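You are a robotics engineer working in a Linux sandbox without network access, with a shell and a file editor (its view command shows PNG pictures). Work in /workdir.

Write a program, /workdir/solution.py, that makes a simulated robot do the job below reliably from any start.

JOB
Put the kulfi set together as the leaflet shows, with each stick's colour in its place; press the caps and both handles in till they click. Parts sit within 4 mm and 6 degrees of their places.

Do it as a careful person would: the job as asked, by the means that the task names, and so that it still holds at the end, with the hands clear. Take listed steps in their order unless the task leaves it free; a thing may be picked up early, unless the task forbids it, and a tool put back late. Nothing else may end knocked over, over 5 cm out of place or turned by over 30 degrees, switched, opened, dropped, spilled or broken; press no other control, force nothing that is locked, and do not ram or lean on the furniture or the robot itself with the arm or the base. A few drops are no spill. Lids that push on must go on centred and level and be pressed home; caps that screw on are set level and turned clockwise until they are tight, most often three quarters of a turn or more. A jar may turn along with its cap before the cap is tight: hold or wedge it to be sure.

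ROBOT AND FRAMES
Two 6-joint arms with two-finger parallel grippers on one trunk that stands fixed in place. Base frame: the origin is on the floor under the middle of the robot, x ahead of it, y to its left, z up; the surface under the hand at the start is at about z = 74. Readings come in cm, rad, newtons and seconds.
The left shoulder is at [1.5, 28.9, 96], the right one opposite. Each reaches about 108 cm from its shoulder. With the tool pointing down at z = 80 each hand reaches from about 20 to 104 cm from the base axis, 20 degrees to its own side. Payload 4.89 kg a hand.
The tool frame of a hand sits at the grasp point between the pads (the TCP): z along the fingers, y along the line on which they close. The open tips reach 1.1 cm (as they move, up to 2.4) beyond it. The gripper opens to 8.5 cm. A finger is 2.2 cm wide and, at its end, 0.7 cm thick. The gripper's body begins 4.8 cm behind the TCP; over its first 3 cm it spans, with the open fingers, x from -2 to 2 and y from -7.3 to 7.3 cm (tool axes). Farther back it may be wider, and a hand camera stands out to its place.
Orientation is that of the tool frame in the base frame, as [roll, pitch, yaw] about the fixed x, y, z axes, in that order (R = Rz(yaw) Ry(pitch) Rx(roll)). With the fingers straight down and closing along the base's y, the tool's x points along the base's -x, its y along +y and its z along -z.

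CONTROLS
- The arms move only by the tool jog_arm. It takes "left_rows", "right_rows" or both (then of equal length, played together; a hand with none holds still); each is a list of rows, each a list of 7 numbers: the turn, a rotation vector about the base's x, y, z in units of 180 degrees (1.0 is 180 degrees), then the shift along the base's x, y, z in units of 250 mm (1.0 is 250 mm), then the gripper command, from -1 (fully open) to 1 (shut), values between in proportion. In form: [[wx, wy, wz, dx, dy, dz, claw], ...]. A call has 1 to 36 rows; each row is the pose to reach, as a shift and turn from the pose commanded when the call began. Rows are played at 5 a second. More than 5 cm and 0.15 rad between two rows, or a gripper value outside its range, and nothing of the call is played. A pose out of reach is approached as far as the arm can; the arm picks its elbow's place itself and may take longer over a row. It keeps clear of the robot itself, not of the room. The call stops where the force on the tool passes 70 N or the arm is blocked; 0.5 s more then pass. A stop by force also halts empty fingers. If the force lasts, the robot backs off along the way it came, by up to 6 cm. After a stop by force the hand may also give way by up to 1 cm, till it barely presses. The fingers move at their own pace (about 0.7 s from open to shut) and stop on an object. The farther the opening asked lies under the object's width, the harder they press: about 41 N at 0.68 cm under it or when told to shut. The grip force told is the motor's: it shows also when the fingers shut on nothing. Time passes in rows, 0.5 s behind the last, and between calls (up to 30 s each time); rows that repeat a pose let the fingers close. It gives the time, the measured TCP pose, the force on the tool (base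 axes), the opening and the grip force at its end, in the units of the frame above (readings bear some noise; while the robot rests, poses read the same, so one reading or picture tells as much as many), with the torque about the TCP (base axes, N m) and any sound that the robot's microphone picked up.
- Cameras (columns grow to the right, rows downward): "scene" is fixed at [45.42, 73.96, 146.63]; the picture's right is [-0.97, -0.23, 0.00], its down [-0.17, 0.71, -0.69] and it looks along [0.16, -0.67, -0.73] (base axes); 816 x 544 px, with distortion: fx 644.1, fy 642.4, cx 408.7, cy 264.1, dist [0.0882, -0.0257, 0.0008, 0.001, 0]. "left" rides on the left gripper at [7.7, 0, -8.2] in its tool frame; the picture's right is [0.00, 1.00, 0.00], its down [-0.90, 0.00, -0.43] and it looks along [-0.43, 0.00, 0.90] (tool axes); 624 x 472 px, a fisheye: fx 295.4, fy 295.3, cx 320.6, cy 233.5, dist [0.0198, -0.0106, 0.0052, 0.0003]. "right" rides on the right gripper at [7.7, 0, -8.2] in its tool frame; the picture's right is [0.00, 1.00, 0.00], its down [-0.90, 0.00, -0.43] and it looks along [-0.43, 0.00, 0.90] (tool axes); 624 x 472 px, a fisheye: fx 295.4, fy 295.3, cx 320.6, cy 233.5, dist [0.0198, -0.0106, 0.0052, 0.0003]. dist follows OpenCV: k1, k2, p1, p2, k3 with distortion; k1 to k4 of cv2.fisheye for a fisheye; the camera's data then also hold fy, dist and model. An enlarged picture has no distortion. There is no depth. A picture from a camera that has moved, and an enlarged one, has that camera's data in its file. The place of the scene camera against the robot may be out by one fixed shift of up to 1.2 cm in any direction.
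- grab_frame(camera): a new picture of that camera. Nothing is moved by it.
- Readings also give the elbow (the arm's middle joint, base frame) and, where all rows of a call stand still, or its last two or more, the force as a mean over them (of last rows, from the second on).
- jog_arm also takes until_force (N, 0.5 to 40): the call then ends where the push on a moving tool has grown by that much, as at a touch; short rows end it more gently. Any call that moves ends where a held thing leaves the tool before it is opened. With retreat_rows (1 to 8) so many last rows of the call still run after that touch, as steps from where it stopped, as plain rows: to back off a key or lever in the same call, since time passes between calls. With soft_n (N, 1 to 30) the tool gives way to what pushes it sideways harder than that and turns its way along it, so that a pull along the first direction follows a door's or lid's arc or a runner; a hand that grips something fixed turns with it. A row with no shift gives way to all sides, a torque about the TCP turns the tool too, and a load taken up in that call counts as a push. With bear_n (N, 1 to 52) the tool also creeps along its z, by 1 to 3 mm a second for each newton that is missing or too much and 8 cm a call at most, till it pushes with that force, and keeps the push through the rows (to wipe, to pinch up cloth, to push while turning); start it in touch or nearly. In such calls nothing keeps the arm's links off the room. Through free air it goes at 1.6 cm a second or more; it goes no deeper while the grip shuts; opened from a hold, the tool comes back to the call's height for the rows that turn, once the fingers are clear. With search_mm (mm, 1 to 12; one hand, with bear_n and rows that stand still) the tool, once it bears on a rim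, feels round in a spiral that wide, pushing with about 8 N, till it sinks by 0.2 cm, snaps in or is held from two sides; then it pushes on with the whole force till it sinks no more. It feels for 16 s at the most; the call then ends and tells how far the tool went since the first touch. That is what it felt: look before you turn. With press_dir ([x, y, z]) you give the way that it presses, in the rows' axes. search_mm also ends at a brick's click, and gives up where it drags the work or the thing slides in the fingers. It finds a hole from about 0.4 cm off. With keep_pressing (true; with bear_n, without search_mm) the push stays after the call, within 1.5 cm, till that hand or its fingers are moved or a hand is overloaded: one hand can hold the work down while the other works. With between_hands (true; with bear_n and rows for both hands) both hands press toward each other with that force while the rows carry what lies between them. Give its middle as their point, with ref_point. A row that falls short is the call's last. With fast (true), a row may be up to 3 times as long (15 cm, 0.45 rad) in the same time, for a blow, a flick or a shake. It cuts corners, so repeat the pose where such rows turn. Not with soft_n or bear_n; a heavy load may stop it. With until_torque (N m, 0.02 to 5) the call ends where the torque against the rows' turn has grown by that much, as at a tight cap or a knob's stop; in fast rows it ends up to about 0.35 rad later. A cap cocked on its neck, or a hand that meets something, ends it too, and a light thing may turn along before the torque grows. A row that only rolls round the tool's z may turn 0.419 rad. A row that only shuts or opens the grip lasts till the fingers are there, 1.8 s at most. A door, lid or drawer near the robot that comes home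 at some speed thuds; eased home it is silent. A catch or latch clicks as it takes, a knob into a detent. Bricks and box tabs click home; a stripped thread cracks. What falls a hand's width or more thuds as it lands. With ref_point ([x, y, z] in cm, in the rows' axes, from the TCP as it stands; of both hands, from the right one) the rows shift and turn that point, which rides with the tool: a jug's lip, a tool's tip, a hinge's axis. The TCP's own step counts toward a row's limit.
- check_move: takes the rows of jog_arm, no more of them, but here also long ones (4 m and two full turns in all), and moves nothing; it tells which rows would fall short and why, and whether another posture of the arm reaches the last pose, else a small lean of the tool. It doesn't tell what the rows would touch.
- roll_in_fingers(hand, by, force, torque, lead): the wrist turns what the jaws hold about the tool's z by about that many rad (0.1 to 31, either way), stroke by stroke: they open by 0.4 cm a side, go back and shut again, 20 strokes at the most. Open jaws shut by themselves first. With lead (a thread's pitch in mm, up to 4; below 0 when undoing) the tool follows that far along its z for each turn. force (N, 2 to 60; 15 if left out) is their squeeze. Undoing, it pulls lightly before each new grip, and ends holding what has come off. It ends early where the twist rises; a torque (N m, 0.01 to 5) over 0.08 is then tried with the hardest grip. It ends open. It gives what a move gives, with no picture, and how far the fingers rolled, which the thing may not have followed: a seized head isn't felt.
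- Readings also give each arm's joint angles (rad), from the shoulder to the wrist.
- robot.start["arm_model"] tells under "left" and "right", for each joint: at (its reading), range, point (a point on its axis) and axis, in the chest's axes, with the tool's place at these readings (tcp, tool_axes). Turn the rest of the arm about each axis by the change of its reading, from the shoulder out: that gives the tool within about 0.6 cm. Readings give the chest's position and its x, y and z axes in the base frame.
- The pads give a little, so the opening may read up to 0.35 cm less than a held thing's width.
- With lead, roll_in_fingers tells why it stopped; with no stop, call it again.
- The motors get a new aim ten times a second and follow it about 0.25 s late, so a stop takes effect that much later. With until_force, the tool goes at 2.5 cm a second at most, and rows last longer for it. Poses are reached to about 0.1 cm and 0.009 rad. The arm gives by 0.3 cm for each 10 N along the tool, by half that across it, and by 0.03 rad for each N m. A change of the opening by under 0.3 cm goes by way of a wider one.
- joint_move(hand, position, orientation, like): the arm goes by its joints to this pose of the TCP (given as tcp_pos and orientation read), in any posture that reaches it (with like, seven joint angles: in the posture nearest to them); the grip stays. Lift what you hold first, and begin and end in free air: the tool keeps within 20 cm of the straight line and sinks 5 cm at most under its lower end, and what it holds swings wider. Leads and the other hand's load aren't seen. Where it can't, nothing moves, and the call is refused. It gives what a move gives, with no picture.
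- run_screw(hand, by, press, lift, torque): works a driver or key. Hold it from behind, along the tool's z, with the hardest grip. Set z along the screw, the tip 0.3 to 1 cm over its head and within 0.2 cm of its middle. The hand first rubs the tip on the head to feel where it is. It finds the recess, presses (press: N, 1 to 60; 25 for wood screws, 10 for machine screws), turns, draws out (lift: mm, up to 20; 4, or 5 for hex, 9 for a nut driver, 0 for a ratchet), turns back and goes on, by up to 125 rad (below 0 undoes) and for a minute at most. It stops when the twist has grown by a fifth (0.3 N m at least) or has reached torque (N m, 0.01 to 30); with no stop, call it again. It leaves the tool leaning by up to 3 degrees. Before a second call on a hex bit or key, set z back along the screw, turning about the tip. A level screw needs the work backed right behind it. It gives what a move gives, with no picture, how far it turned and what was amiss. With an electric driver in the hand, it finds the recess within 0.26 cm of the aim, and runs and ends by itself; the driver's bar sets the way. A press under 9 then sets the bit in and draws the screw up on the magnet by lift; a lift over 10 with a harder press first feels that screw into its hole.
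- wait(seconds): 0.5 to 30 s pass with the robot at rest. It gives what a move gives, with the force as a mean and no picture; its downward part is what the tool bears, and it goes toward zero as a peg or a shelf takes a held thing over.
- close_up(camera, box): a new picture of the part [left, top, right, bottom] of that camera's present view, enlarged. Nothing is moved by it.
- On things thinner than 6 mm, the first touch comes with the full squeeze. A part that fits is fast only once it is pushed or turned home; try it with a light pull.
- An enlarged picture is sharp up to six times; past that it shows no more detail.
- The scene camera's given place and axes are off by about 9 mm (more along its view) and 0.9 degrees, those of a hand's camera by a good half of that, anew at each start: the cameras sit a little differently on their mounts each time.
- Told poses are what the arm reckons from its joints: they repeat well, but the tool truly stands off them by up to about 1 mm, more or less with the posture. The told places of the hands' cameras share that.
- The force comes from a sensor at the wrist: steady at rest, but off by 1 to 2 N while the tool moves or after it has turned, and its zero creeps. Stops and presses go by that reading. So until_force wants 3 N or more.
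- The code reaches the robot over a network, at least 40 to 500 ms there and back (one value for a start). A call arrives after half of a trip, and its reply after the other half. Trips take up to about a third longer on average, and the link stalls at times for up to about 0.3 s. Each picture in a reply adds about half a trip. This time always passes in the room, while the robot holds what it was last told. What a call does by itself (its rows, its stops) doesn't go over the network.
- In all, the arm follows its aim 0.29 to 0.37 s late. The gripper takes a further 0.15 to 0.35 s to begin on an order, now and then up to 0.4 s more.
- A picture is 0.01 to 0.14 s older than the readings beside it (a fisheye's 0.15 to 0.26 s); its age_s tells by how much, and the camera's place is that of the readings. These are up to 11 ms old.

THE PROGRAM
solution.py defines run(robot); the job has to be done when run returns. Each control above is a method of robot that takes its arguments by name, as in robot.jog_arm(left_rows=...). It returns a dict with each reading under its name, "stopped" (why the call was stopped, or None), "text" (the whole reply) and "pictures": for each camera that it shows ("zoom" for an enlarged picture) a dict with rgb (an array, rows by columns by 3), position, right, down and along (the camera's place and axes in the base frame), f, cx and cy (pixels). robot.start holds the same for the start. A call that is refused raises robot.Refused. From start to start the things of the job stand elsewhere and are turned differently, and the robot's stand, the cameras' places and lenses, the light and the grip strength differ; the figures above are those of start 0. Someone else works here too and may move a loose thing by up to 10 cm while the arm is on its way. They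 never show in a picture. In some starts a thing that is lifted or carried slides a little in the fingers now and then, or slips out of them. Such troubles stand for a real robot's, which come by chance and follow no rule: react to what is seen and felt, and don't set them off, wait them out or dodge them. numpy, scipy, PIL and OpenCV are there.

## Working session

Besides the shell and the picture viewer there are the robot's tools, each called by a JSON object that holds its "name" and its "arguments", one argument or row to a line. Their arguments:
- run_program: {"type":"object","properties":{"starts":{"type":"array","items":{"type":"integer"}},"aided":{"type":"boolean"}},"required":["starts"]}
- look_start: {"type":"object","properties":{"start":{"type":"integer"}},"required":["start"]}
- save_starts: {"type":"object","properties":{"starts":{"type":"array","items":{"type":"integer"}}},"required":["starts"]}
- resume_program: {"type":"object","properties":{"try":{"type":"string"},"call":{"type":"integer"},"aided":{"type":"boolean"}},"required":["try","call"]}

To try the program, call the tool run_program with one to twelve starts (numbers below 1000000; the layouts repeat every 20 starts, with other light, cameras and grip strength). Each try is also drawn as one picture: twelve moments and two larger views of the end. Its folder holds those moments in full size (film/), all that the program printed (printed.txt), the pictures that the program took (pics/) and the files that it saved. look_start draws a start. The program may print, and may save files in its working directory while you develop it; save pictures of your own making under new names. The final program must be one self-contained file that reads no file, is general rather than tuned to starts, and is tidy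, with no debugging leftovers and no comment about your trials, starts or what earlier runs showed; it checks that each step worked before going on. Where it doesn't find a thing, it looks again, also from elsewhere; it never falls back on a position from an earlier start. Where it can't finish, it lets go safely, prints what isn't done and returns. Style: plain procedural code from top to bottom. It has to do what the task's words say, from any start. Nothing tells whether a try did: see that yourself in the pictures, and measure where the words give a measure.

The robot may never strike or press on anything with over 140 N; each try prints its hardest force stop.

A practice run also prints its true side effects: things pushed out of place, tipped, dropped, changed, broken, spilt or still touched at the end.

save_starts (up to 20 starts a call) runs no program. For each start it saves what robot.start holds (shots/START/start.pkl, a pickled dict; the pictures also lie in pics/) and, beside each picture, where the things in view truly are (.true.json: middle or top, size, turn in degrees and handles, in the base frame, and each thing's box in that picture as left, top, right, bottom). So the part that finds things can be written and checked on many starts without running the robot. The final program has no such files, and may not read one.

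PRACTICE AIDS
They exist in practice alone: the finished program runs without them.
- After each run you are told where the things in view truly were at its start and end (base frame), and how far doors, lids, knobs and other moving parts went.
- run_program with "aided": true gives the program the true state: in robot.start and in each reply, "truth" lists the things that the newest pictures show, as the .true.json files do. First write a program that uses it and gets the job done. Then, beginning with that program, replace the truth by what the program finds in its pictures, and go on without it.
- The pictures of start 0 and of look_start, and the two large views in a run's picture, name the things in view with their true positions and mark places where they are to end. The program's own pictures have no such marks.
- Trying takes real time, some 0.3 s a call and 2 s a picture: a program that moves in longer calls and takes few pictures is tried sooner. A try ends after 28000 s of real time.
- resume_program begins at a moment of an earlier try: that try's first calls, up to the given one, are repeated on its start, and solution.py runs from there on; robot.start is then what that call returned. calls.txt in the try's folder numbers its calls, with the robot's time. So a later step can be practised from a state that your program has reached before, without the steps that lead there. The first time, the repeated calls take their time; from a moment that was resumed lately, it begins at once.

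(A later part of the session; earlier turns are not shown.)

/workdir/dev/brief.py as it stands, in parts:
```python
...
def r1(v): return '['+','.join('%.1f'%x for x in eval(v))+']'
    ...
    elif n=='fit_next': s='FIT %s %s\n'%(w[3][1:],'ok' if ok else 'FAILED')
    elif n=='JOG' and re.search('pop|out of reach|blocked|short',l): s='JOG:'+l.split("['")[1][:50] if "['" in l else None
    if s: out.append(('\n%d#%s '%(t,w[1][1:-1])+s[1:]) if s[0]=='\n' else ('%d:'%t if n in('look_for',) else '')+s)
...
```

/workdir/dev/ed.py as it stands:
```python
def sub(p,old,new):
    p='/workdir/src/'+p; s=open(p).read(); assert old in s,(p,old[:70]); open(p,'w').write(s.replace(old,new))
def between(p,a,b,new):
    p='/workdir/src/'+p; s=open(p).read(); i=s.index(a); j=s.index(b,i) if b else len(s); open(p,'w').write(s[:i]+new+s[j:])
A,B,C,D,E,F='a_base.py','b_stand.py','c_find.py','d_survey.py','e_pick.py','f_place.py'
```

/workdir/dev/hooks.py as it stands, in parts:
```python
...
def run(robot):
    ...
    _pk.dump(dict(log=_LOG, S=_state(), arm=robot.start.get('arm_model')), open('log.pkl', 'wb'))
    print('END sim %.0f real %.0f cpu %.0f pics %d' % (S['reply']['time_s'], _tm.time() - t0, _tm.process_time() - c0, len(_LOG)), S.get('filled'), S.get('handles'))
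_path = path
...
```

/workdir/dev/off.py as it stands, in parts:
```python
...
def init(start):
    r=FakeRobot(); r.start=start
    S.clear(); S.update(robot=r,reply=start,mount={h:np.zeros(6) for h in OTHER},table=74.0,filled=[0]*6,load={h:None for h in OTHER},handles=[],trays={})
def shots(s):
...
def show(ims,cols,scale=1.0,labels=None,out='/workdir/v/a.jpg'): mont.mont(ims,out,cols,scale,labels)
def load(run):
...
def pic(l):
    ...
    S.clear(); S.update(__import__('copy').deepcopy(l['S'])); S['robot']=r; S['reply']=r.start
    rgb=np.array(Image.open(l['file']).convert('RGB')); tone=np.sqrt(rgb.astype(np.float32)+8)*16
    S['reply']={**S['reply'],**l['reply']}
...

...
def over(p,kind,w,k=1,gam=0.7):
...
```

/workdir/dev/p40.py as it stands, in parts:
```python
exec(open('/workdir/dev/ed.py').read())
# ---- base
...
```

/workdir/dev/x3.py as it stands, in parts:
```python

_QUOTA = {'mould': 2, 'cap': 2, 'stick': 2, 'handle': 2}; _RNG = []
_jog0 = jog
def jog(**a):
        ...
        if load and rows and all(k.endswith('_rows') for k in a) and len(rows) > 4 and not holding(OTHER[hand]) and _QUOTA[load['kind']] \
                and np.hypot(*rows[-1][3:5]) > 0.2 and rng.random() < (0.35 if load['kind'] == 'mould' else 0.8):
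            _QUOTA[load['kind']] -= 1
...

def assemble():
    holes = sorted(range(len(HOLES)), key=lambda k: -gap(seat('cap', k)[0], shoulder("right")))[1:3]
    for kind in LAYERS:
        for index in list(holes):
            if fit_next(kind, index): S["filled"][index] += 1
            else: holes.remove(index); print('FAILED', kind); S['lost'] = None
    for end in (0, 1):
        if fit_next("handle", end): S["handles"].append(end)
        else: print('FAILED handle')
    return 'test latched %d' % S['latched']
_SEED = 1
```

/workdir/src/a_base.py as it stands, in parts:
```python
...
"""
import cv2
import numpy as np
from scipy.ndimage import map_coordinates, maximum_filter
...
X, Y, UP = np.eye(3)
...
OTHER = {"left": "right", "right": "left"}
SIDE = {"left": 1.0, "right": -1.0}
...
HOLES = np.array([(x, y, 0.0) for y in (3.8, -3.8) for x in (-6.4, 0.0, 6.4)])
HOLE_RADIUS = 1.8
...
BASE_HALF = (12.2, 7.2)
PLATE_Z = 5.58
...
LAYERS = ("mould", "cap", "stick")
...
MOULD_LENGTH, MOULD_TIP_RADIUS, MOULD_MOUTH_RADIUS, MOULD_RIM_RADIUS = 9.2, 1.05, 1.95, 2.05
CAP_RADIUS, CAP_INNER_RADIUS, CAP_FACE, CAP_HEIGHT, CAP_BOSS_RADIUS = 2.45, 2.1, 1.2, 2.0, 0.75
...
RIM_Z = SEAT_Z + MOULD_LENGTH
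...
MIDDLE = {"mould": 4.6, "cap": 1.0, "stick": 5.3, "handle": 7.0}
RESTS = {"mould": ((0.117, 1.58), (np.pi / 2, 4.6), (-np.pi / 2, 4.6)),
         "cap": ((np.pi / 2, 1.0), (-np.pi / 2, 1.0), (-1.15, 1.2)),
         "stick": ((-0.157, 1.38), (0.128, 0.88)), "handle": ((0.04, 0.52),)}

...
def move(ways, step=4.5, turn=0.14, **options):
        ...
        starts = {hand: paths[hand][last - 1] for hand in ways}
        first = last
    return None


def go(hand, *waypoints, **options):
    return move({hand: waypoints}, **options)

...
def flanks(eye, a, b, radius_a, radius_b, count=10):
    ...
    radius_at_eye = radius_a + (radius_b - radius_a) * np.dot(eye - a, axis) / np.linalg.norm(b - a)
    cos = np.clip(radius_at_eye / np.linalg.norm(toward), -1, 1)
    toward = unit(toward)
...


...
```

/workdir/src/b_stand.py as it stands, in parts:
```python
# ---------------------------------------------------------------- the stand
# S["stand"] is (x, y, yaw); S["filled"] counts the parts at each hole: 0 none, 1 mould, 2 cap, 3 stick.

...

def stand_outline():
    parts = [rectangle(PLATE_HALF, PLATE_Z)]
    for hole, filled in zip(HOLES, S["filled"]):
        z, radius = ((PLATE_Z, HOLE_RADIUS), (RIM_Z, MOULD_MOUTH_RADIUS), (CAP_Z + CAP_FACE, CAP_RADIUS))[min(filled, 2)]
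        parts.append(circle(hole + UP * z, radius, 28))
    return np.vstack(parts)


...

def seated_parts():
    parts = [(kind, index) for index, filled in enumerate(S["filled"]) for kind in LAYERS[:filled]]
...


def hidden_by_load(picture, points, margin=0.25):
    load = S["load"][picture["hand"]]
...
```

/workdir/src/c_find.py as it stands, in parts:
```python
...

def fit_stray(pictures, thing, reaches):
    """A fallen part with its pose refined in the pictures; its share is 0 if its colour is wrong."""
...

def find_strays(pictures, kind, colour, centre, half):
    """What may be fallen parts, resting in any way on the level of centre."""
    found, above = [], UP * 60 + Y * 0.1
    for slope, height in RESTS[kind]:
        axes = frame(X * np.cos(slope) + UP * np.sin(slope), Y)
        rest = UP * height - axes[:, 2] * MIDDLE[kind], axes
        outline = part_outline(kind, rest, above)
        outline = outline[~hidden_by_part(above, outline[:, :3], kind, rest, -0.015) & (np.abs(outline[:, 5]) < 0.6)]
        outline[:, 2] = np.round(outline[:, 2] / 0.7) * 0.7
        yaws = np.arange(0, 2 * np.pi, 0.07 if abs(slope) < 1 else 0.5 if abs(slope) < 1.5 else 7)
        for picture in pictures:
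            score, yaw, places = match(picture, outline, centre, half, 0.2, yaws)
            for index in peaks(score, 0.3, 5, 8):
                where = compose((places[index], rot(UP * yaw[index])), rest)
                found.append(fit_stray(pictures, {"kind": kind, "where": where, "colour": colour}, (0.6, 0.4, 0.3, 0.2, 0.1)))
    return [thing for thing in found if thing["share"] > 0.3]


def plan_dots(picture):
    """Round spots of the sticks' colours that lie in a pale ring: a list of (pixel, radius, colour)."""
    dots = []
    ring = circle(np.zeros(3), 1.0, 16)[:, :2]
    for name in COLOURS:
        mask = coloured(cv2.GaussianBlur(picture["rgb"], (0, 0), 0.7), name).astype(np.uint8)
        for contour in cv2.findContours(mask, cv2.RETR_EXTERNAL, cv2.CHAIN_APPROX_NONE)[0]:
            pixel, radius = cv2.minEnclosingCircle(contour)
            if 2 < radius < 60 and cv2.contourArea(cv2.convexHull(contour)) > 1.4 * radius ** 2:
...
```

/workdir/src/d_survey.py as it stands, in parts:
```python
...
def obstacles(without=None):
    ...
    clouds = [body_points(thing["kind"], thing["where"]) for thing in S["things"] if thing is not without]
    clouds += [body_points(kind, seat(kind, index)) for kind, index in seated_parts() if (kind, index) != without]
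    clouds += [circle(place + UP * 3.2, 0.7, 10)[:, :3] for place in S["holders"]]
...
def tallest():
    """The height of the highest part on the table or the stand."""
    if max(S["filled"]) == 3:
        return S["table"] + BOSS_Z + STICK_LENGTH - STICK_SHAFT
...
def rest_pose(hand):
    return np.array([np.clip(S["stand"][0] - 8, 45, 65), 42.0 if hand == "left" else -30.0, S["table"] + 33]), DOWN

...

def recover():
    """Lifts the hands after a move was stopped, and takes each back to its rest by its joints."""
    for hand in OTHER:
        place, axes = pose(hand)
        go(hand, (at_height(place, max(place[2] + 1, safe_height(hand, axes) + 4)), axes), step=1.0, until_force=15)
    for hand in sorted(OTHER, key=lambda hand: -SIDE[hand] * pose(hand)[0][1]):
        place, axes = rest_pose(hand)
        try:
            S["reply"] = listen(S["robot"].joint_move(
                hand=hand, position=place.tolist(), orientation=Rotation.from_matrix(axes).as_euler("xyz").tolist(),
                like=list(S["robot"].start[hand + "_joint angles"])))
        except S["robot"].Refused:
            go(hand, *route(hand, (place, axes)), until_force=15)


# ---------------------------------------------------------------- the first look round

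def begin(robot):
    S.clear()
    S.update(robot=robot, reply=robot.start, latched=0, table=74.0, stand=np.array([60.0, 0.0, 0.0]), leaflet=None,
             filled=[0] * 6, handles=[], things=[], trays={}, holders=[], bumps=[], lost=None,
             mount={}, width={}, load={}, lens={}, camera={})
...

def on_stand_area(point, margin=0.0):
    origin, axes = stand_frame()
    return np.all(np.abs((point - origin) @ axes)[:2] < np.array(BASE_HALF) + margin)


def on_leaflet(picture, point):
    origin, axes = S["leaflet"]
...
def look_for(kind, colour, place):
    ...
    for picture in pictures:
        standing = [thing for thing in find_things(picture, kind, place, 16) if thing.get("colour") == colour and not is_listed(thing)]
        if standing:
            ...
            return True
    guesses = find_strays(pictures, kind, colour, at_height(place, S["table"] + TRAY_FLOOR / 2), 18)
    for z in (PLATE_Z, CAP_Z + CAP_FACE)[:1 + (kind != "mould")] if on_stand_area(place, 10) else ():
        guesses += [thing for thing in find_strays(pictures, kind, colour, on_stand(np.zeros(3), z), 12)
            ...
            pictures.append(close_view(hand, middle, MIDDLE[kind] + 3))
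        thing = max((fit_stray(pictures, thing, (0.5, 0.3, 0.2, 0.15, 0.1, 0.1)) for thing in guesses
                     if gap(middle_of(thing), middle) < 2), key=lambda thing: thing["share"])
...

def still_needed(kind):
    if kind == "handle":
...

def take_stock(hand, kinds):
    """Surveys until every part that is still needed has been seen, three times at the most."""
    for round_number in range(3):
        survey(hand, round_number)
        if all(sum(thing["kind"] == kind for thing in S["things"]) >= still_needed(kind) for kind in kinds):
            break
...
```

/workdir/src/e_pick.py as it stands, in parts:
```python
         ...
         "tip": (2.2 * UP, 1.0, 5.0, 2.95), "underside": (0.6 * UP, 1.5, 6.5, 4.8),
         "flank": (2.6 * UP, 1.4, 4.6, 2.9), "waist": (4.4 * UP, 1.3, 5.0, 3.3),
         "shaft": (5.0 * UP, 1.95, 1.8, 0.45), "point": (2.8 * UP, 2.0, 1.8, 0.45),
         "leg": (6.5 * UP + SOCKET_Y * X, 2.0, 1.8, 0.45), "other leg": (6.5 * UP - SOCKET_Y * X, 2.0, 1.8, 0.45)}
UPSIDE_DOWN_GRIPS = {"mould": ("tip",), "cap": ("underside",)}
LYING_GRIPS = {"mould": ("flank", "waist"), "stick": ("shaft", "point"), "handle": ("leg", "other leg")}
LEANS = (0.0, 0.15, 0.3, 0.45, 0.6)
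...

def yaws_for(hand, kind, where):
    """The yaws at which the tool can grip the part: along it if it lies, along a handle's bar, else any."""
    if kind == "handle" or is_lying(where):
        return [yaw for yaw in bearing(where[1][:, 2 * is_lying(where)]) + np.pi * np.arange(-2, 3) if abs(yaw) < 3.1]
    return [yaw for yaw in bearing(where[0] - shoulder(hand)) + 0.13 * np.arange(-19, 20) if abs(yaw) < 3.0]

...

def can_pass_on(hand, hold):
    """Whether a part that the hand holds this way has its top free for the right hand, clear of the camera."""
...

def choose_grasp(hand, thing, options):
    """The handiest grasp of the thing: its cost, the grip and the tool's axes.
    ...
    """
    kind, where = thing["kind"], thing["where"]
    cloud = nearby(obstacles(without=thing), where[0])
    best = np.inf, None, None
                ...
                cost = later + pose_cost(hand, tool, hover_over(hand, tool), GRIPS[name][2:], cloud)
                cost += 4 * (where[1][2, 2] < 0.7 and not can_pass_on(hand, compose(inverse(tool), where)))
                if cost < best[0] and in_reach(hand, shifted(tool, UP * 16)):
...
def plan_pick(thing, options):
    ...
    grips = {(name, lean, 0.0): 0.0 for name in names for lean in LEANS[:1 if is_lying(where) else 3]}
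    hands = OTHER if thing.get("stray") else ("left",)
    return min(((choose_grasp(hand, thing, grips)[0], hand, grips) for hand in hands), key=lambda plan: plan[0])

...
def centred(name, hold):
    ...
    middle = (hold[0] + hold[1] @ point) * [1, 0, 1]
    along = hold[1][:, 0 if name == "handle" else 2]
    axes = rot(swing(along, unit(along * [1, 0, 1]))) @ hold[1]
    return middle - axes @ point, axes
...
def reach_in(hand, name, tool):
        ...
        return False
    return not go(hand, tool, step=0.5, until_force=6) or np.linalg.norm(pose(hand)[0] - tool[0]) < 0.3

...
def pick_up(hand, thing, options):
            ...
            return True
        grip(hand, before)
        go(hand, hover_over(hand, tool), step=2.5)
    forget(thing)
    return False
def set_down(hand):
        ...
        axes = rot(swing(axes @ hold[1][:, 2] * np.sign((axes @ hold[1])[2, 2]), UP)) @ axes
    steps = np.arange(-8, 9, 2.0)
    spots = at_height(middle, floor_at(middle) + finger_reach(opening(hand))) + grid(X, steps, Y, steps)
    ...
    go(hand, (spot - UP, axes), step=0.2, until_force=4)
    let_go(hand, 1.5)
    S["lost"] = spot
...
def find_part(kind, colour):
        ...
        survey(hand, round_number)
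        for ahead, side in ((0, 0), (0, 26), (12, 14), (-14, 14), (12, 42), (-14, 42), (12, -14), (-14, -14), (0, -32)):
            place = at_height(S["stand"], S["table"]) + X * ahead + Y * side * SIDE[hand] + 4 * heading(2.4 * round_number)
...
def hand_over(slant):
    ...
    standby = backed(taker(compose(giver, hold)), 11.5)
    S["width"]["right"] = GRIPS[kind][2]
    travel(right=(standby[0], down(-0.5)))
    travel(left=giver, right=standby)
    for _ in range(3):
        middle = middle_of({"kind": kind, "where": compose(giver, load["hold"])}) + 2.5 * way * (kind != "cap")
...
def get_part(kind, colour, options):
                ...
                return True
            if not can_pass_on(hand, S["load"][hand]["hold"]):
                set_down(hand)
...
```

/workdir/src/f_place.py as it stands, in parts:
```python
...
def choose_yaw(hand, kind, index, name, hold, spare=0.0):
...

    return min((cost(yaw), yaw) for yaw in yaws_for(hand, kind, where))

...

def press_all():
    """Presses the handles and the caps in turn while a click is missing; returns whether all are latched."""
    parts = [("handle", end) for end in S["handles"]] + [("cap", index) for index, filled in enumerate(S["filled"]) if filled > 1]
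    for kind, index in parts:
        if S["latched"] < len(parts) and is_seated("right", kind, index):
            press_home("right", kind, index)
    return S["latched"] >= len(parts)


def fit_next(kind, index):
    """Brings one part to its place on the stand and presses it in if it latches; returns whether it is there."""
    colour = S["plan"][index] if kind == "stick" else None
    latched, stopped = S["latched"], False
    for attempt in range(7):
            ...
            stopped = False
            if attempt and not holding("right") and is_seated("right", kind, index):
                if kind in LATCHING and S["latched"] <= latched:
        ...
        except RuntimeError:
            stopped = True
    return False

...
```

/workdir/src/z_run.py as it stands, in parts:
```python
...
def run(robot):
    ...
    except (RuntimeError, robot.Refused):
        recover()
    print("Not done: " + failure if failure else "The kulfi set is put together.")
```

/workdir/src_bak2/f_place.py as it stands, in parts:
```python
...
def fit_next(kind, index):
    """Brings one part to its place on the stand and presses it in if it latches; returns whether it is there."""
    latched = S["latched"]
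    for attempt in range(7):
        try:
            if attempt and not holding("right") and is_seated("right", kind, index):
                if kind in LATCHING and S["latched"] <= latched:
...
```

View /workdir/v/a.jpg

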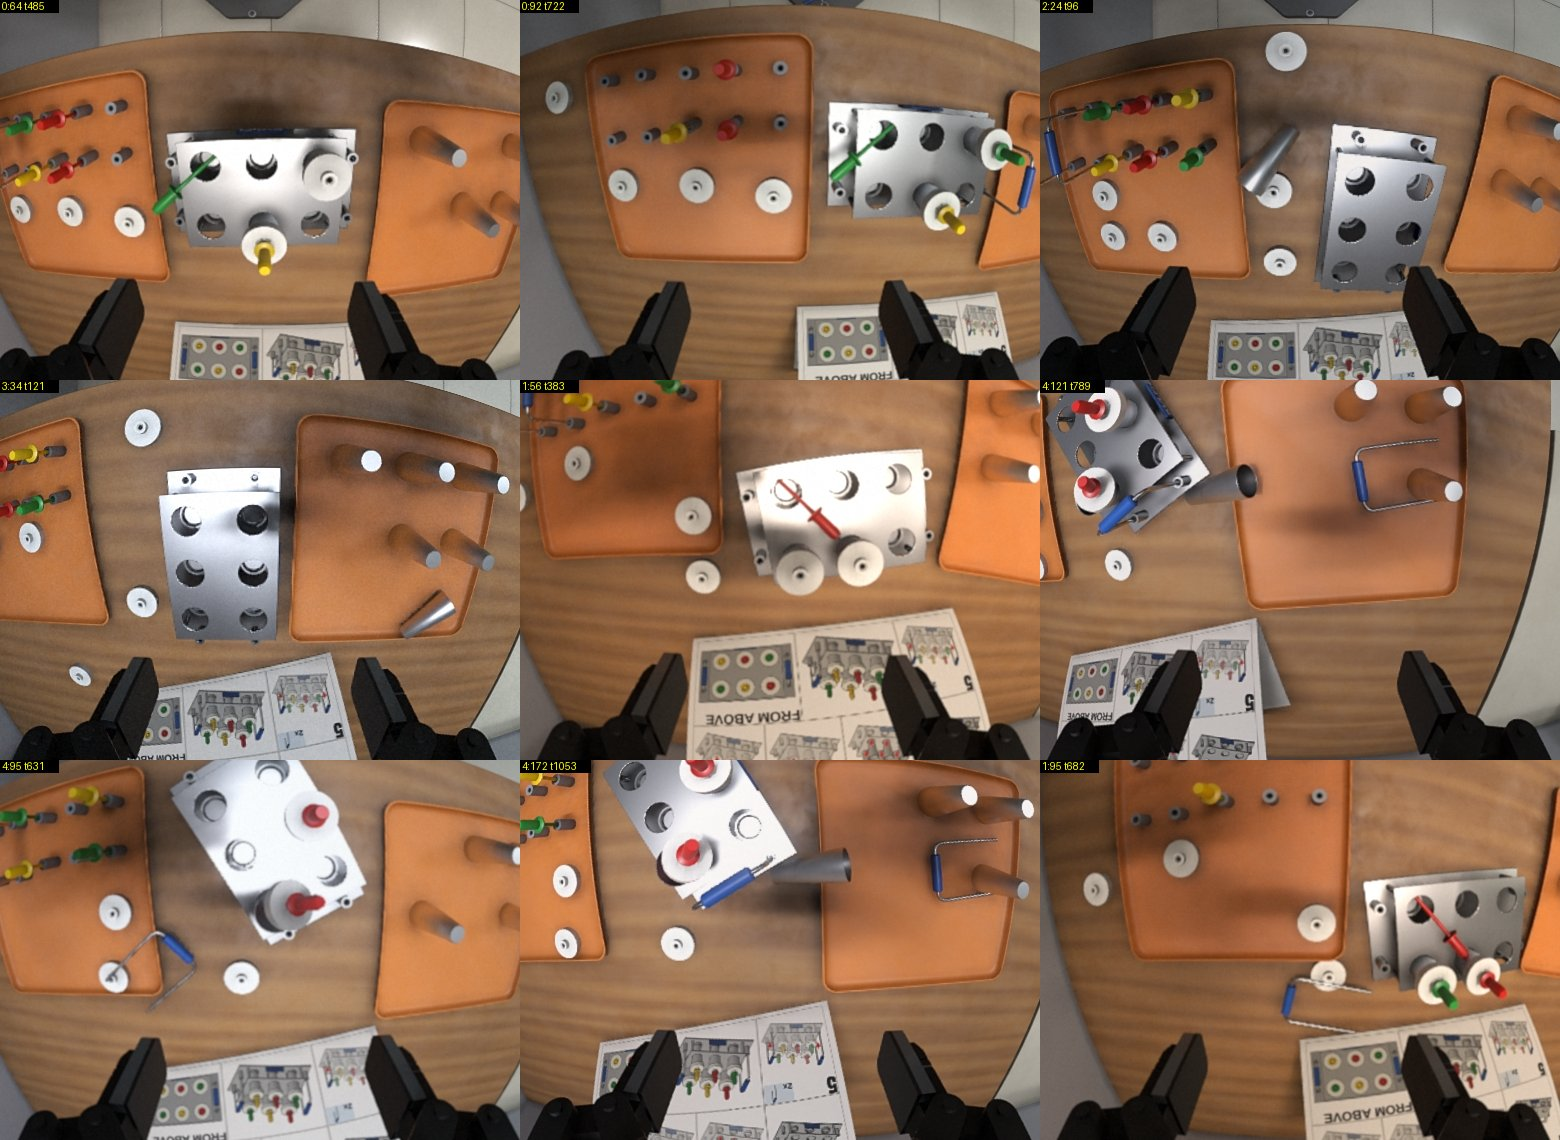

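```bash
cd /workdir && cat > dev/t35.py <<'E'
exec(open('/workdir/dev/off.py').read())
CASES=[('018_start0',64,'stick','green',(57,-5.8,80)),('018_start1',56,'stick','red',(78.8,-1.1,80.2)),('018_start2',24,'mould',None,(56.2,-7.5,76.1)),('018_start3',34,'mould',None,(69,33.6,76)),
 ('018_start4',121,'handle',None,(56,35,75)),('018_start4',95,'handle',None,(66,-16,75)),('018_start1',95,'handle',None,(90,-14,75))]
for run,k,kind,col,true in CASES:
    L=load(run); k=k if 'overview' in L[k+1]['who'] else k-1
    ps=[pic(L[k]),pic(L[k+1])]; place=(ps[0]['tools'][ps[0]['hand']][0]+ps[1]['tools'][ps[0]['hand']][0])/2+X
    G=find_strays(ps,kind,col,at_height(place,S['table']+0.2),26)
    if on_stand_area(place,10): G+=find_strays(ps,kind,col,on_stand(np.zeros(3),PLATE_Z),12)
    print(run,k,kind,'place',place.round(0),'true',true,'closeups',sum('look_for' in l['who'] and 'close_view' in l['who'] for l in L[k+2:k+10]))
    seen=[]
    for t in sorted(G,key=lambda t:-t['share']):
        m=middle_of(t)
        if is_listed(t) or any(gap(m,o)<2 for o in seen): continue
        seen.append(m)
        if len(seen)<6 or gap(m,true)<2.5: print('   %.2f'%t['share'],m.round(1),t['where'][1][:,2].round(2),'*' if gap(m,true)<3 else '', 'leaf' if on_leaflet(ps[0],m-UP) else '')
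E
python dev/t35.py
```

```text
018_start0 64 stick place [ 55.   9. 104.] true (57, -5.8, 80) closeups 1
018_start1 56 stick place [ 81.  -1. 104.] true (78.8, -1.1, 80.2) closeups 2
   0.37 [80.  -1.3 75.6] [-0.59 -0.78 -0.18] * 
018_start2 24 mould place [ 56.   3. 104.] true (56.2, -7.5, 76.1) closeups 8
   0.60 [44.1 -5.  78.2] [-0.03  0.    1.  ]  
   0.44 [54.2  8.1 75.8] [0.18 0.98 0.11]  
   0.41 [56.7  8.2 80.6] [ 0.01 -0.99  0.12]  
   0.40 [54.   5.3 75.6] [ 0.03 -1.    0.02]  
   0.40 [56.4  6.  81.2] [ 0.01 -0.99  0.12]  
018_start3 34 mould place [ 57.  14. 104.] true (69, 33.6, 76) closeups 8
   0.77 [69.  33.6 76. ] [-0.68  0.73  0.1 ] * 
   0.51 [49.   4.6 81.2] [-0.13 -0.98  0.13]  
   0.47 [48.8  7.9 83.8] [-0.02 -0.06 -1.  ]  
   0.46 [78.  14.7 76. ] [-0.17  0.98  0.06]  leaf
   0.44 [52.6  9.9 80.7] [-0.99 -0.11  0.01]  
018_start4 121 handle place [ 64.  30. 104.] true (56, 35, 75) closeups 2
   0.60 [56.2 34.6 75.1] [ 0.22 -0.97  0.03] * 
018_start4 95 handle place [ 59.   5. 104.] true (66, -16, 75) closeups 0
   0.60 [ 66.1 -16.9  75.2] [-0.63  0.78 -0.07] * 
018_start1 95 handle place [ 79. -11. 104.] true (90, -14, 75) closeups 0
```

```bash
cd /workdir && cat > dev/p41.py <<'E'
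exec(open('/workdir/dev/ed.py').read())
sub(A,'''RESTS = {"mould": ((0.117, 1.58), (np.pi / 2, 4.6), (-np.pi / 2, 4.6)),
         "cap": ((np.pi / 2, 1.0), (-np.pi / 2, 1.0), (-1.15, 1.2)),
         "stick": ((-0.157, 1.38), (0.128, 0.88)), "handle": ((0.04, 0.52),)}''','''RESTS = {"mould": ((0.12, 1.6), (np.pi / 2, 4.6), (-np.pi / 2, 4.6)), "cap": ((np.pi / 2, 1.0), (-np.pi / 2, 1.0)),
         "stick": ((0.0, 1.1),), "handle": ((0.04, 0.6),)}''')
between(C,'def find_strays(','def plan_dots','''def find_strays(pictures, kind, colour, centre, half):
    """What may be fallen parts that rest on about the level of centre, also propped up on something.

    One picture gives a part's direction and line of sight, both together its height and its tilt.
    """
    found, above, steps = [], UP * 60 + Y * 0.1, np.arange(-0.36, 0.37, 0.09)
    for slope, height in RESTS[kind]:
        axes = frame(X * np.cos(slope) + UP * np.sin(slope), Y)
        rest = UP * height - axes[:, 2] * MIDDLE[kind], axes
        outline = part_outline(kind, rest, above)
        outline = outline[~hidden_by_part(above, outline[:, :3], kind, rest, -0.015) & (np.abs(outline[:, 5]) < 0.6)]
        outline[:, 2] = np.round(outline[:, 2] / 0.7) * 0.7
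        tilts = {"cap": grid(X, steps[::2], Y, steps[::2]), "handle": grid(X, steps[2:-2], UP, steps[::2])}.get(
            kind, np.outer(steps if abs(slope) < 1 else [0.0], X))
        for picture in pictures:
            score, yaw, places = match(picture, outline, centre, half, 0.2, np.arange(0, 2 * np.pi, 0.07 if abs(slope) < 1 else 7))
            for index in peaks(score, 0.25, 5, 12):
                where = compose((places[index], rot(UP * yaw[index])), rest)
                sight = unit(picture["eye"] - places[index] - UP * height)
                shifts = grid(sight, np.arange(-1.2, 3.1, 0.3), where[1][:, 2], (-0.3, 0.0, 0.3))
                where = search_part(pictures, kind, [turned(where, tilt, MIDDLE[kind]) for tilt in tilts], shifts, 1)[0]
                found.append(fit_stray(pictures, {"kind": kind, "where": where, "colour": colour}, (0.4, 0.3, 0.2, 0.1)))
    return [thing for thing in found if thing["share"] > 0.25]


''')
E
python dev/p41.py; time python dev/t35.py
```

```text
018_start0 64 stick place [ 55.   9. 104.] true (57, -5.8, 80) closeups 1
   0.41 [58.4 -9.3 75.9] [ 0.62 -0.77  0.16]  
018_start1 56 stick place [ 81.  -1. 104.] true (78.8, -1.1, 80.2) closeups 2
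   0.39 [79.7 -1.4 76.9] [-0.63 -0.78  0.02] * 
018_start2 24 mould place [ 56.   3. 104.] true (56.2, -7.5, 76.1) closeups 8
   0.59 [44.  -5.  77.9] [-0.02 -0.01  1.  ]  
   0.52 [44.3 -9.6 74.8] [-0.98 -0.    0.2 ]  
   0.49 [57.   4.9 78.4] [ 0.2   0.98 -0.  ]  
   0.46 [54.2  5.1 74.5] [ 0.01 -0.98  0.19]  
   0.44 [54.3  7.4 74.7] [0.2  0.98 0.02]  
   0.27 [54.9 -8.1 78.6] [-0.85  0.47  0.23] * 
018_start3 34 mould place [ 57.  14. 104.] true (69, 33.6, 76) closeups 8
   0.78 [69.  33.6 76.1] [-0.68  0.72  0.1 ] * 
   0.61 [49.1  4.8 80.9] [-0.11 -0.99 -0.11]  
   0.49 [78.5 14.5 74.6] [-0.19  0.98  0.01]  leaf
   0.47 [52.8  8.1 74.8] [-0.99 -0.11  0.01]  
   0.46 [49.8  6.9 77.2] [0.11 0.99 0.08]  
018_start4 121 handle place [ 64.  30. 104.] true (56, 35, 75) closeups 2
   0.60 [56.2 34.6 75.3] [ 0.22 -0.97 -0.  ] * 
018_start4 95 handle place [ 59.   5. 104.] true (66, -16, 75) closeups 0
   0.61 [ 66.1 -16.8  75.2] [-0.63  0.78 -0.06] * 
018_start1 95 handle place [ 79. -11. 104.] true (90, -14, 75) closeups 0
real	3m5.760s
user	3m4.091s
sys	0m2.035s
```

```bash
cd /workdir && cat > dev/p42.py <<'E'
exec(open('/workdir/dev/ed.py').read())
between(C,'def fit_stray(','def plan_dots','''def has_colour(kind, colour, rgb):
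    name = "blue" if kind == "handle" else colour
    return coloured(rgb, name) if name else hsv(rgb)[1] < (0.3 if kind == "cap" else 0.45)


def fit_stray(pictures, thing, reaches):
    """A fallen part with its pose refined in the pictures; its share is 0 if its colour is wrong."""
    kind = thing["kind"]
    where, share = fit_part(pictures, kind, thing["where"], (0.4, 0.4, 0.4), (0.1, 0.1, 0.1 * (kind == "handle")), reaches,
                            pivot=MIDDLE[kind])
    rods = RODS[kind] if kind == "stick" else RODS[kind][:1]
    core = circle(UP * 0.6, 1.4, 16) if kind == "cap" else np.vstack([segment(a, b) for a, b, _, _ in rods])
    colours = np.vstack([colour_at(picture, placed(core, *where)[:, :3]) for picture in pictures])
    return {**thing, "where": where, "share": share * (has_colour(kind, thing["colour"], colours).mean() > 0.45)}


def find_strays(pictures, kind, colour, centre, half):
    """What may be fallen parts that rest on about the level of centre, also propped up on something.

    One picture gives a part's direction and line of sight, both together its height and its tilt.
    """
    found, above, steps = [], UP * 60 + Y * 0.1, np.arange(-0.36, 0.37, 0.09)
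    for slope, height in RESTS[kind]:
        axes = frame(X * np.cos(slope) + UP * np.sin(slope), Y)
        rest = UP * height - axes[:, 2] * MIDDLE[kind], axes
        outline = part_outline(kind, rest, above)
        outline = outline[~hidden_by_part(above, outline[:, :3], kind, rest, -0.015) & (np.abs(outline[:, 5]) < 0.6)]
        outline[:, 2] = np.round(outline[:, 2] / 0.7) * 0.7
        tilts = {"cap": grid(X, steps[::2], Y, steps[::2]), "handle": grid(X, steps[2:-2], UP, steps[::2])}.get(
            kind, np.outer(steps if abs(slope) < 1 else [0.0], X))
        ahead = {"mould": 0.0, "cap": 1.4, "stick": 3.7, "handle": 4.5}[kind]
        for picture in pictures:
            score, yaw, places = match(picture, outline, centre, half, 0.2, np.arange(0, 2 * np.pi, 0.07 if abs(slope) < 1 else 7))
            spots = (places + UP * height + ahead * np.stack([np.cos(yaw), np.sin(yaw), 0 * yaw], axis=2)).reshape(-1, 3)
            level = on_stand_area(spots, -1.0) == (centre[2] > S["table"] + 3) if abs(slope) < 1 else True
            score *= (has_colour(kind, colour, colour_at(picture, spots)) & level).reshape(score.shape)
            for index in peaks(score, 0.2, 5, 8):
                where = compose((places[index], rot(UP * yaw[index])), rest)
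                shifts = grid(unit(picture["eye"] - places[index]), np.arange(-1.2, 3.1, 0.3), where[1][:, 2], (-0.3, 0.0, 0.3))
                where = search_part(pictures, kind, [turned(where, tilt, MIDDLE[kind]) for tilt in tilts], shifts, 1)[0]
                found.append(fit_stray(pictures, {"kind": kind, "where": where, "colour": colour}, (0.4, 0.3, 0.2, 0.1)))
    return [thing for thing in found if thing["share"] > 0.25]


''')
sub(D,'''def on_stand_area(point, margin=0.0):
    origin, axes = stand_frame()
    return np.all(np.abs((point - origin) @ axes)[:2] < np.array(BASE_HALF) + margin)


''','')
sub(B,'''def stand_outline():''','''def on_stand_area(points, margin=0.0):
    origin, axes = stand_frame()
    return np.all(np.abs((points - origin) @ axes)[..., :2] < np.array(BASE_HALF) + margin, axis=-1)


def stand_outline():''')
E
python dev/p42.py; time python dev/t35.py
```

```text
018_start0 64 stick place [ 55.   9. 104.] true (57, -5.8, 80) closeups 1
   0.52 [56.8 -6.  80.1] [ 0.62 -0.76  0.21] * 
   0.41 [58.4 -9.3 75.9] [ 0.62 -0.77  0.15]  
   0.36 [ 62.8 -11.9  77. ] [-0.73  0.63  0.27]  
018_start1 56 stick place [ 81.  -1. 104.] true (78.8, -1.1, 80.2) closeups 2
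   0.35 [77.9 -1.9 81.1] [ 0.72  0.68 -0.13] * 
018_start2 24 mould place [ 56.   3. 104.] true (56.2, -7.5, 76.1) closeups 8
   0.60 [44.  -5.  77.9] [-0.03  0.    1.  ]  
   0.53 [44.3 -9.6 74.8] [-0.98 -0.    0.2 ]  
   0.49 [56.6  5.3 79.9] [-0.03 -0.96  0.29]  
   0.41 [59.4  1.9 80. ] [-0.97  0.11 -0.24]  
   0.40 [53.8  5.  74.1] [ 0.1   0.99 -0.06]  
018_start3 34 mould place [ 57.  14. 104.] true (69, 33.6, 76) closeups 8
   0.78 [69.  33.6 76.1] [-0.68  0.72  0.1 ] * 
   0.54 [82.2  3.6 74.6] [-0.09  0.99 -0.11]  leaf
   0.49 [49.7  4.8 80.7] [0.11 0.99 0.07]  
   0.48 [78.5 14.7 75.4] [-0.17  0.98  0.07]  leaf
   0.46 [49.6  6.8 76.1] [0.03 0.99 0.15]  
018_start4 121 handle place [ 64.  30. 104.] true (56, 35, 75) closeups 2
   0.60 [56.2 34.6 75.3] [ 0.22 -0.97 -0.  ] * 
018_start4 95 handle place [ 59.   5. 104.] true (66, -16, 75) closeups 0
   0.61 [ 66.1 -16.8  75.2] [-0.63  0.78 -0.07] * 
018_start1 95 handle place [ 79. -11. 104.] true (90, -14, 75) closeups 0
   0.35 [ 91.1 -24.   73.9] [0.19 0.96 0.19]  
real	1m54.810s
user	1m53.717s
sys	0m2.343s
```

```bash
cd /workdir && cat > dev/t36.py <<'E'
exec(open('/workdir/dev/off.py').read())
L=load('018_start2'); ps=[pic(L[k]) for k in (24,25)]
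G=find_strays(ps,'mould',None,np.array([56,-7.5,74.2]),5)
ims=[]
for t in sorted(G,key=lambda t:-t['share'])[:4]: print('%.2f'%t['share'],middle_of(t).round(1),t['where'][1][:,2].round(2))
best=max(((fit_part(ps,'mould',(np.array([55.5,-7.7,z])-frame(np.array([np.cos(y),np.sin(y),s]),Y)[:,2]*4.6,frame(np.array([np.cos(y),np.sin(y),s]),np.cross(UP,heading(y)))),(.5,.5,.5),(.15,.15,0),(.6,.4,.3,.2,.1),pivot=4.6)) for z in (76,77,78) for y in (-0.5,-0.4) for s in (0,.3,.5)),key=lambda r:r[1])
print(best[1],best[0][0]+4.6*best[0][1][:,2],best[0][1][:,2])
for p in ps:
    u=project(p,np.array([56,-7.5,76.]))[0].astype(int)*3
    ims.append(over(p,'mould',best[0],3)[u[1]-200:u[1]+200,u[0]-200:u[0]+200])
show(ims,2)
E
python dev/t36.py
```

```text
0.44 [55.1 -2.4 81.6] [-0.06 -0.02 -1.  ]
0.37 [51.4 -7.8 81.6] [-0.06 -0.07 -1.  ]
0.36 [54.4 -9.  80.5] [-0.05 -0.04 -1.  ]
0.36 [54.3 -2.1 80. ] [-0.11  0.   -0.99]
0.3678106516599655 [55.871 -7.788 75.961] [ 0.823 -0.534  0.194]
```

View /workdir/v/a.jpg

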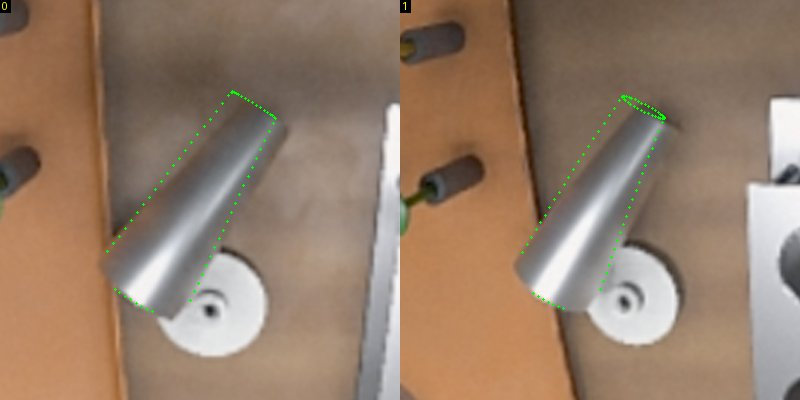

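```bash
cd /workdir && cat > dev/p43.py <<'E'
exec(open('/workdir/dev/ed.py').read())
sub(A,'import cv2\n','from contextlib import suppress\n\nimport cv2\n')
sub(A,'''        first = last
    return None
''','''        first = last
    for hand, (place, axes) in starts.items():
        if np.linalg.norm(place - pose(hand)[0]) > 3.0 or np.linalg.norm(rotvec(axes.T @ pose(hand)[1])) > 0.25:
            raise RuntimeError(f"the {hand} arm fell short of its goal")
    return None
''')
sub(A,'radius_at_eye / np.linalg.norm(toward), -1, 1)','radius_at_eye / max(np.linalg.norm(toward), 1e-9), -1, 1)')
# seated list
sub(B,'''# S["stand"] is (x, y, yaw); S["filled"] counts the parts at each hole: 0 none, 1 mould, 2 cap, 3 stick.''','''# S["stand"] is (x, y, yaw); S["seated"] lists the places that are filled, each as (kind, index of the hole or end).''')
sub(B,'''    for hole, filled in zip(HOLES, S["filled"]):
        z, radius = ((PLATE_Z, HOLE_RADIUS), (RIM_Z, MOULD_MOUTH_RADIUS), (CAP_Z + CAP_FACE, CAP_RADIUS))[min(filled, 2)]
''','''    for index, hole in enumerate(HOLES):
        layers = (("mould", index) in S["seated"]) + (("cap", index) in S["seated"])
        z, radius = ((PLATE_Z, HOLE_RADIUS), (RIM_Z, MOULD_MOUTH_RADIUS), (CAP_Z + CAP_FACE, CAP_RADIUS))[layers]
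''')
between(B,'def seated_parts','def hidden_by_load','')
sub(B,'seated_parts()','S["seated"]')
sub(D,'seated_parts()','S["seated"]')
sub(D,'if max(S["filled"]) == 3:','if any(kind == "stick" for kind, _ in S["seated"]):')
sub(D,'filled=[0] * 6, handles=[], ','seated=[], ')
sub(D,'42.0 if hand == "left"','50.0 if hand == "left"')
between(D,'def recover():','# ---------------------------------------------------------------- the first','''def recover():
    """Lifts the hands after a step was broken off, and takes each back to its rest by its joints."""
    for hand in OTHER:
        place, axes = pose(hand)
        with suppress(RuntimeError):
            go(hand, (at_height(place, max(place[2] + 1, safe_height(hand, axes) + 4)), axes), step=1.0, until_force=15)
    for hand in sorted(OTHER, key=lambda hand: -SIDE[hand] * pose(hand)[0][1]):
        place, axes = rest_pose(hand)
        try:
            S["reply"] = listen(S["robot"].joint_move(
                hand=hand, position=place.tolist(), orientation=Rotation.from_matrix(axes).as_euler("xyz").tolist(),
                like=list(S["robot"].start[hand + "_joint angles"])))
        except S["robot"].Refused:
            with suppress(RuntimeError):
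                go(hand, *route(hand, (place, axes)), until_force=15)


''')
sub(D,'for thing in find_things(picture, kind, place, 16) if','for thing in find_things(picture, kind, place, 18) if')
sub(D,'TRAY_FLOOR / 2), 18)','TRAY_FLOOR / 2), 24)')
sub(D,'if on_stand_area(place, 10) else ():','if on_stand_area(place, 14) else ():')
sub(D,'(0.5, 0.3, 0.2, 0.15, 0.1, 0.1)','(0.8, 0.5, 0.3, 0.2, 0.15, 0.1, 0.1)')
between(D,'def still_needed','def take_stock','')
sub(D,'every part that is still needed has been seen','all parts of these kinds have been seen')
sub(D,'>= still_needed(kind) for','>= (2 if kind == "handle" else 6) for')
# pick
sub(E,'''"waist": (4.4 * UP, 1.3, 5.0, 3.3),''','''"waist": (4.4 * UP, 1.3, 5.0, 3.3), "mouth": (7.6 * UP, 1.0, 5.6, 4.0),''')
sub(E,'''"point": (2.8 * UP, 2.0, 1.8, 0.45),''','''"point": (2.8 * UP, 2.0, 1.8, 0.45), "head": (9.1 * UP, 1.9, 2.8, 1.33),''')
sub(E,'''2.0, 1.8, 0.45)}
''','''2.0, 1.8, 0.45),
         "bar": (HANDLE_HEIGHT * UP, 1.9, 2.8, 1.37)}
''')
sub(E,'''{"mould": ("flank", "waist"), "stick": ("shaft", "point"), "handle": ("leg", "other leg")}''','''{"mould": ("flank", "waist", "mouth"), "stick": ("shaft", "point", "head"), "handle": ("leg", "other leg", "bar")}''')
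between(E,'def yaws_for(','    return [yaw for yaw in bearing(where[0] - shoulder','''def rod_of(name, where):
    """The direction of the round stretch of a part that this grip takes."""
    return where[1][:, 0 if name in ("handle", "bar") else 2]


def yaws_for(hand, name, where):
    """The yaws at which the tool can take this grip: along the part where that is level, else any."""
    if abs(rod_of(name, where)[2]) < 0.7:
        return [yaw for yaw in bearing(rod_of(name, where)) + np.pi * np.arange(-2, 3) if abs(yaw) < 3.1]
''')
between(E,'def can_pass_on','def choose_grasp','''def can_pass_on(hand, name, hold):
    """Whether a part that the hand holds this way has its top free for the right hand, clear of fingers and camera."""
    return hand == "left" and GRIPS[name][0][2] < 7 and hold[1][0, 2] < 0.7


''')
sub(E,'''    kind, where = thing["kind"], thing["where"]
    cloud = nearby''','''    where = thing["where"]
    cloud = nearby''')
sub(E,'yaws_for(hand, kind, where):\n                tool','yaws_for(hand, name, where):\n                tool')
sub(E,'can_pass_on(hand, compose(','can_pass_on(hand, name, compose(')
sub(E,'''    hands = OTHER if thing.get("stray") else ("left",)
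''','''    hands = [hand for hand in OTHER if SIDE[hand] * middle_of(thing)[1] > -8]
''')
sub(E,'''    along = hold[1][:, 0 if name == "handle" else 2]
''','''    along = rod_of(name, hold)
''')
sub(E,'''np.linalg.norm(pose(hand)[0] - tool[0]) < 0.3''','''np.linalg.norm(pose(hand)[0] - tool[0]) < (0.3 if name == "cap" else 0.5)''')
sub(E,'''        grip(hand, before)
        go(hand, hover_over(hand, tool), step=2.5)
    forget(thing)''','''        options = {key: cost + 2 * (key[0] == name) for key, cost in options.items()}
        grip(hand, before)
        go(hand, hover_over(hand, tool), step=2.5)
    forget(thing)''')
between(E,'    steps = np.arange(-8, 9, 2.0)','    let_go(hand, 1.5)','''    spots = at_height(middle, floor_at(middle) + 1.0) + grid(X, np.arange(-8, 9, 2.0), Y, np.arange(-8, 1, 2.0))
    spot = max(spots, key=lambda spot: in_reach(hand, (spot + UP * 28, axes)) * np.hypot(*(cloud - spot)[:, :2].T).min())
    make_room(hand)
    go(hand, (at_height(pose(hand)[0], max(pose(hand)[0][2], spot[2] + 22)), pose(hand)[1]))
    travel(**{hand: (spot + UP * 28, axes)})
    go(hand, (spot + UP * 14, axes))
    go(hand, (spot, axes), step=0.3, until_force=4)
''')
sub(E,'((0, 0), (0, 26), (12, 14), (-14, 14), (12, 42), (-14, 42), (12, -14), (-14, -14), (0, -32))','((0, 0), (0, 32), (18, 14), (18, 40), (0, -32), (18, -18))')
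sub(E,'''    S["width"]["right"] = GRIPS[kind][2]
''','''    S["width"]["right"] = GRIPS[kind][2]
    if pose("left")[0][1] < 14:
        travel(left=rest_pose("left"))
''')
sub(E,'can_pass_on(hand, S["load"][hand]["hold"])','can_pass_on(hand, S["load"][hand]["grip"], S["load"][hand]["hold"])')
sub(F,'for yaw in yaws_for(hand, kind, where))','for yaw in yaws_for(hand, name, where))')
between(F,'def press_all','def fit_next','''def press_all():
    """Presses the handles and the caps in turn while a click is missing; returns whether all are latched."""
    parts = [part for part in S["seated"][::-1] if part[0] in LATCHING]
    for kind, index in parts:
        try:
            if S["latched"] < len(parts) and is_seated("right", kind, index):
                press_home("right", kind, index)
        except RuntimeError:
            recover()
    return S["latched"] >= len(parts)


''')
between(F,'    latched, stopped = S["latched"], False','            if attempt and not holding','''    latched = S["latched"]
    for attempt in range(7):
        try:
''')
sub(F,'            stopped = True\n','            recover()\n')
between(F,'def assemble',None,'''def out_of_place():
    """Looks over the whole set; returns the caps, sticks and handles that are not in their places."""
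    centre = on_stand(np.zeros(3), BOSS_Z)
    travel(right=viewpoint("right", centre, 30, down(0.0, 0.15)))
    picture = close_view("right", centre, 15.0)
    track_stand("right", picture)
    return [(kind, index) for kind, index in S["seated"] if kind != "mould"
            and not shows_seated(picture, kind, index) and not is_seated("right", kind, index)]


def assemble():
    """Does the leaflet's steps in their order, and again those that have not held. Returns what is not done, or None."""
    holes = sorted(range(len(HOLES)), key=lambda index: -gap(seat("mould", index)[0], shoulder("right")))
    for _ in range(3):
        for kind in (*LAYERS, "handle"):
            for index in (0, 1) if kind == "handle" else holes:
                if (kind, index) in S["seated"]:
                    continue
                if not fit_next(kind, index):
                    return f"{kind} {index + 1} and the steps after it"
                S["seated"].append((kind, index))
            latched = press_all()
        missing = out_of_place()
        if not missing:
            return None if latched else "the click of a cap or a handle"
        if any(kind == "cap" for kind, _ in missing):
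            break
        S["seated"], S["lost"] = [part for part in S["seated"] if part not in missing], seat(*missing[0])[0]
    return ", ".join(f"{kind} {index + 1}" for kind, index in missing)
''')
open('/workdir/src/z_run.py','w').write('''

# ---------------------------------------------------------------- the job

def finish():
    """Sets down whatever is still held and takes both hands clear of the set."""
    for hand in OTHER:
        if holding(hand):
            set_down(hand)
    travel(left=rest_pose("left"), right=rest_pose("right"))


def persevere(step):
    """Runs a step, anew if a move breaks it off; returns what it left undone, or None."""
    for _ in range(3):
        try:
            return step()
        except (RuntimeError, S["robot"].Refused) as error:
            reason = str(error)
            recover()
    return f"the rest of the job, because {reason}"


def run(robot):
    begin(robot)
    failure = persevere(look_round) or persevere(assemble)
    persevere(finish)
    print("Not done: " + failure if failure else "The kulfi set is put together.")
''')
E
python dev/p43.py; python dev/lint.py; grep -n 'filled\|"handles"\|seated_parts' src/*.py
python - <<'E'
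import re
p='/workdir/dev/hooks.py'; s=open(p).read(); s=s.replace("S.get('filled'), S.get('handles'))","len(S['seated']), 'latched', S['latched'])"); open(p,'w').write(s)
p='/workdir/dev/off.py'; s=open(p).read()
s=s.replace("filled=[0]*6,","seated=[],").replace("    rgb=np.array(Image.open(l['file'])","    if 'filled' in S: S['seated']=[(k,i) for i,f in enumerate(S['filled']) for k in LAYERS[:f]]+[('handle',e) for e in S['handles']]\n    rgb=np.array(Image.open(l['file'])"); open(p,'w').write(s)
p='/workdir/dev/x3.py'; s=open(p).read()
i=s.index('def assemble'); s=s[:i]+'''def assemble():
    holes = sorted(range(len(HOLES)), key=lambda k: -gap(seat('cap', k)[0], shoulder("right")))[1:3]
    for kind in LAYERS:
        for index in list(holes):
            if kind == 'mould' and index == holes[0]:
                S['things'].sort(key=lambda t: t['where'][0][1]); 
            if fit_next(kind, index): S["seated"].append((kind, index))
            else: holes.remove(index); print('FAILED', kind); S['lost'] = None
    for end in (0, 1):
        if fit_next("handle", end): S["seated"].append(('handle', end))
        else: print('FAILED handle'); break
    return 'test: out of place %s' % out_of_place()
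_plan_pick = plan_pick
def plan_pick(thing, options):
    c, h, g = _plan_pick(thing, options)
    return c - 10 * bool(thing.get('stray')), h, g
_SEED = 2
'''
s=s.replace("(0.35 if load['kind'] == 'mould' else 0.8)","(0.6 if load['kind'] == 'mould' else 0.8)").replace("'cap': 2, 'stick': 2, 'handle': 2","'cap': 1, 'stick': 2, 'handle': 1")
open(p,'w').write(s)
p='/workdir/dev/brief.py'; s=open(p).read()
s=s.replace("""r1(V[1])+r1(V[2])+'%s'%re.findall(r'\\) ([^}]*)}',l)[-1]""","""r1(V[1])+r1(V[2])+re.findall(r' (0\\.\\d\\d)[ }]',l)[-1]""").replace("""l.split("['")[1][:50]""","""l.split("['")[1].replace('hand out of reach, approached as far as the arm can','OOR')[:60]""")
open(p,'w').write(s)
E
./build.sh dev/x3.py
```

```text
unused globals ['WIRE_RADIUS']
lines 1995 longest 135
src/b_stand.py:4:# S["stand"] is (x, y, yaw); S["seated"] lists the places that are filled, each as (kind, index of the hole or end).
```

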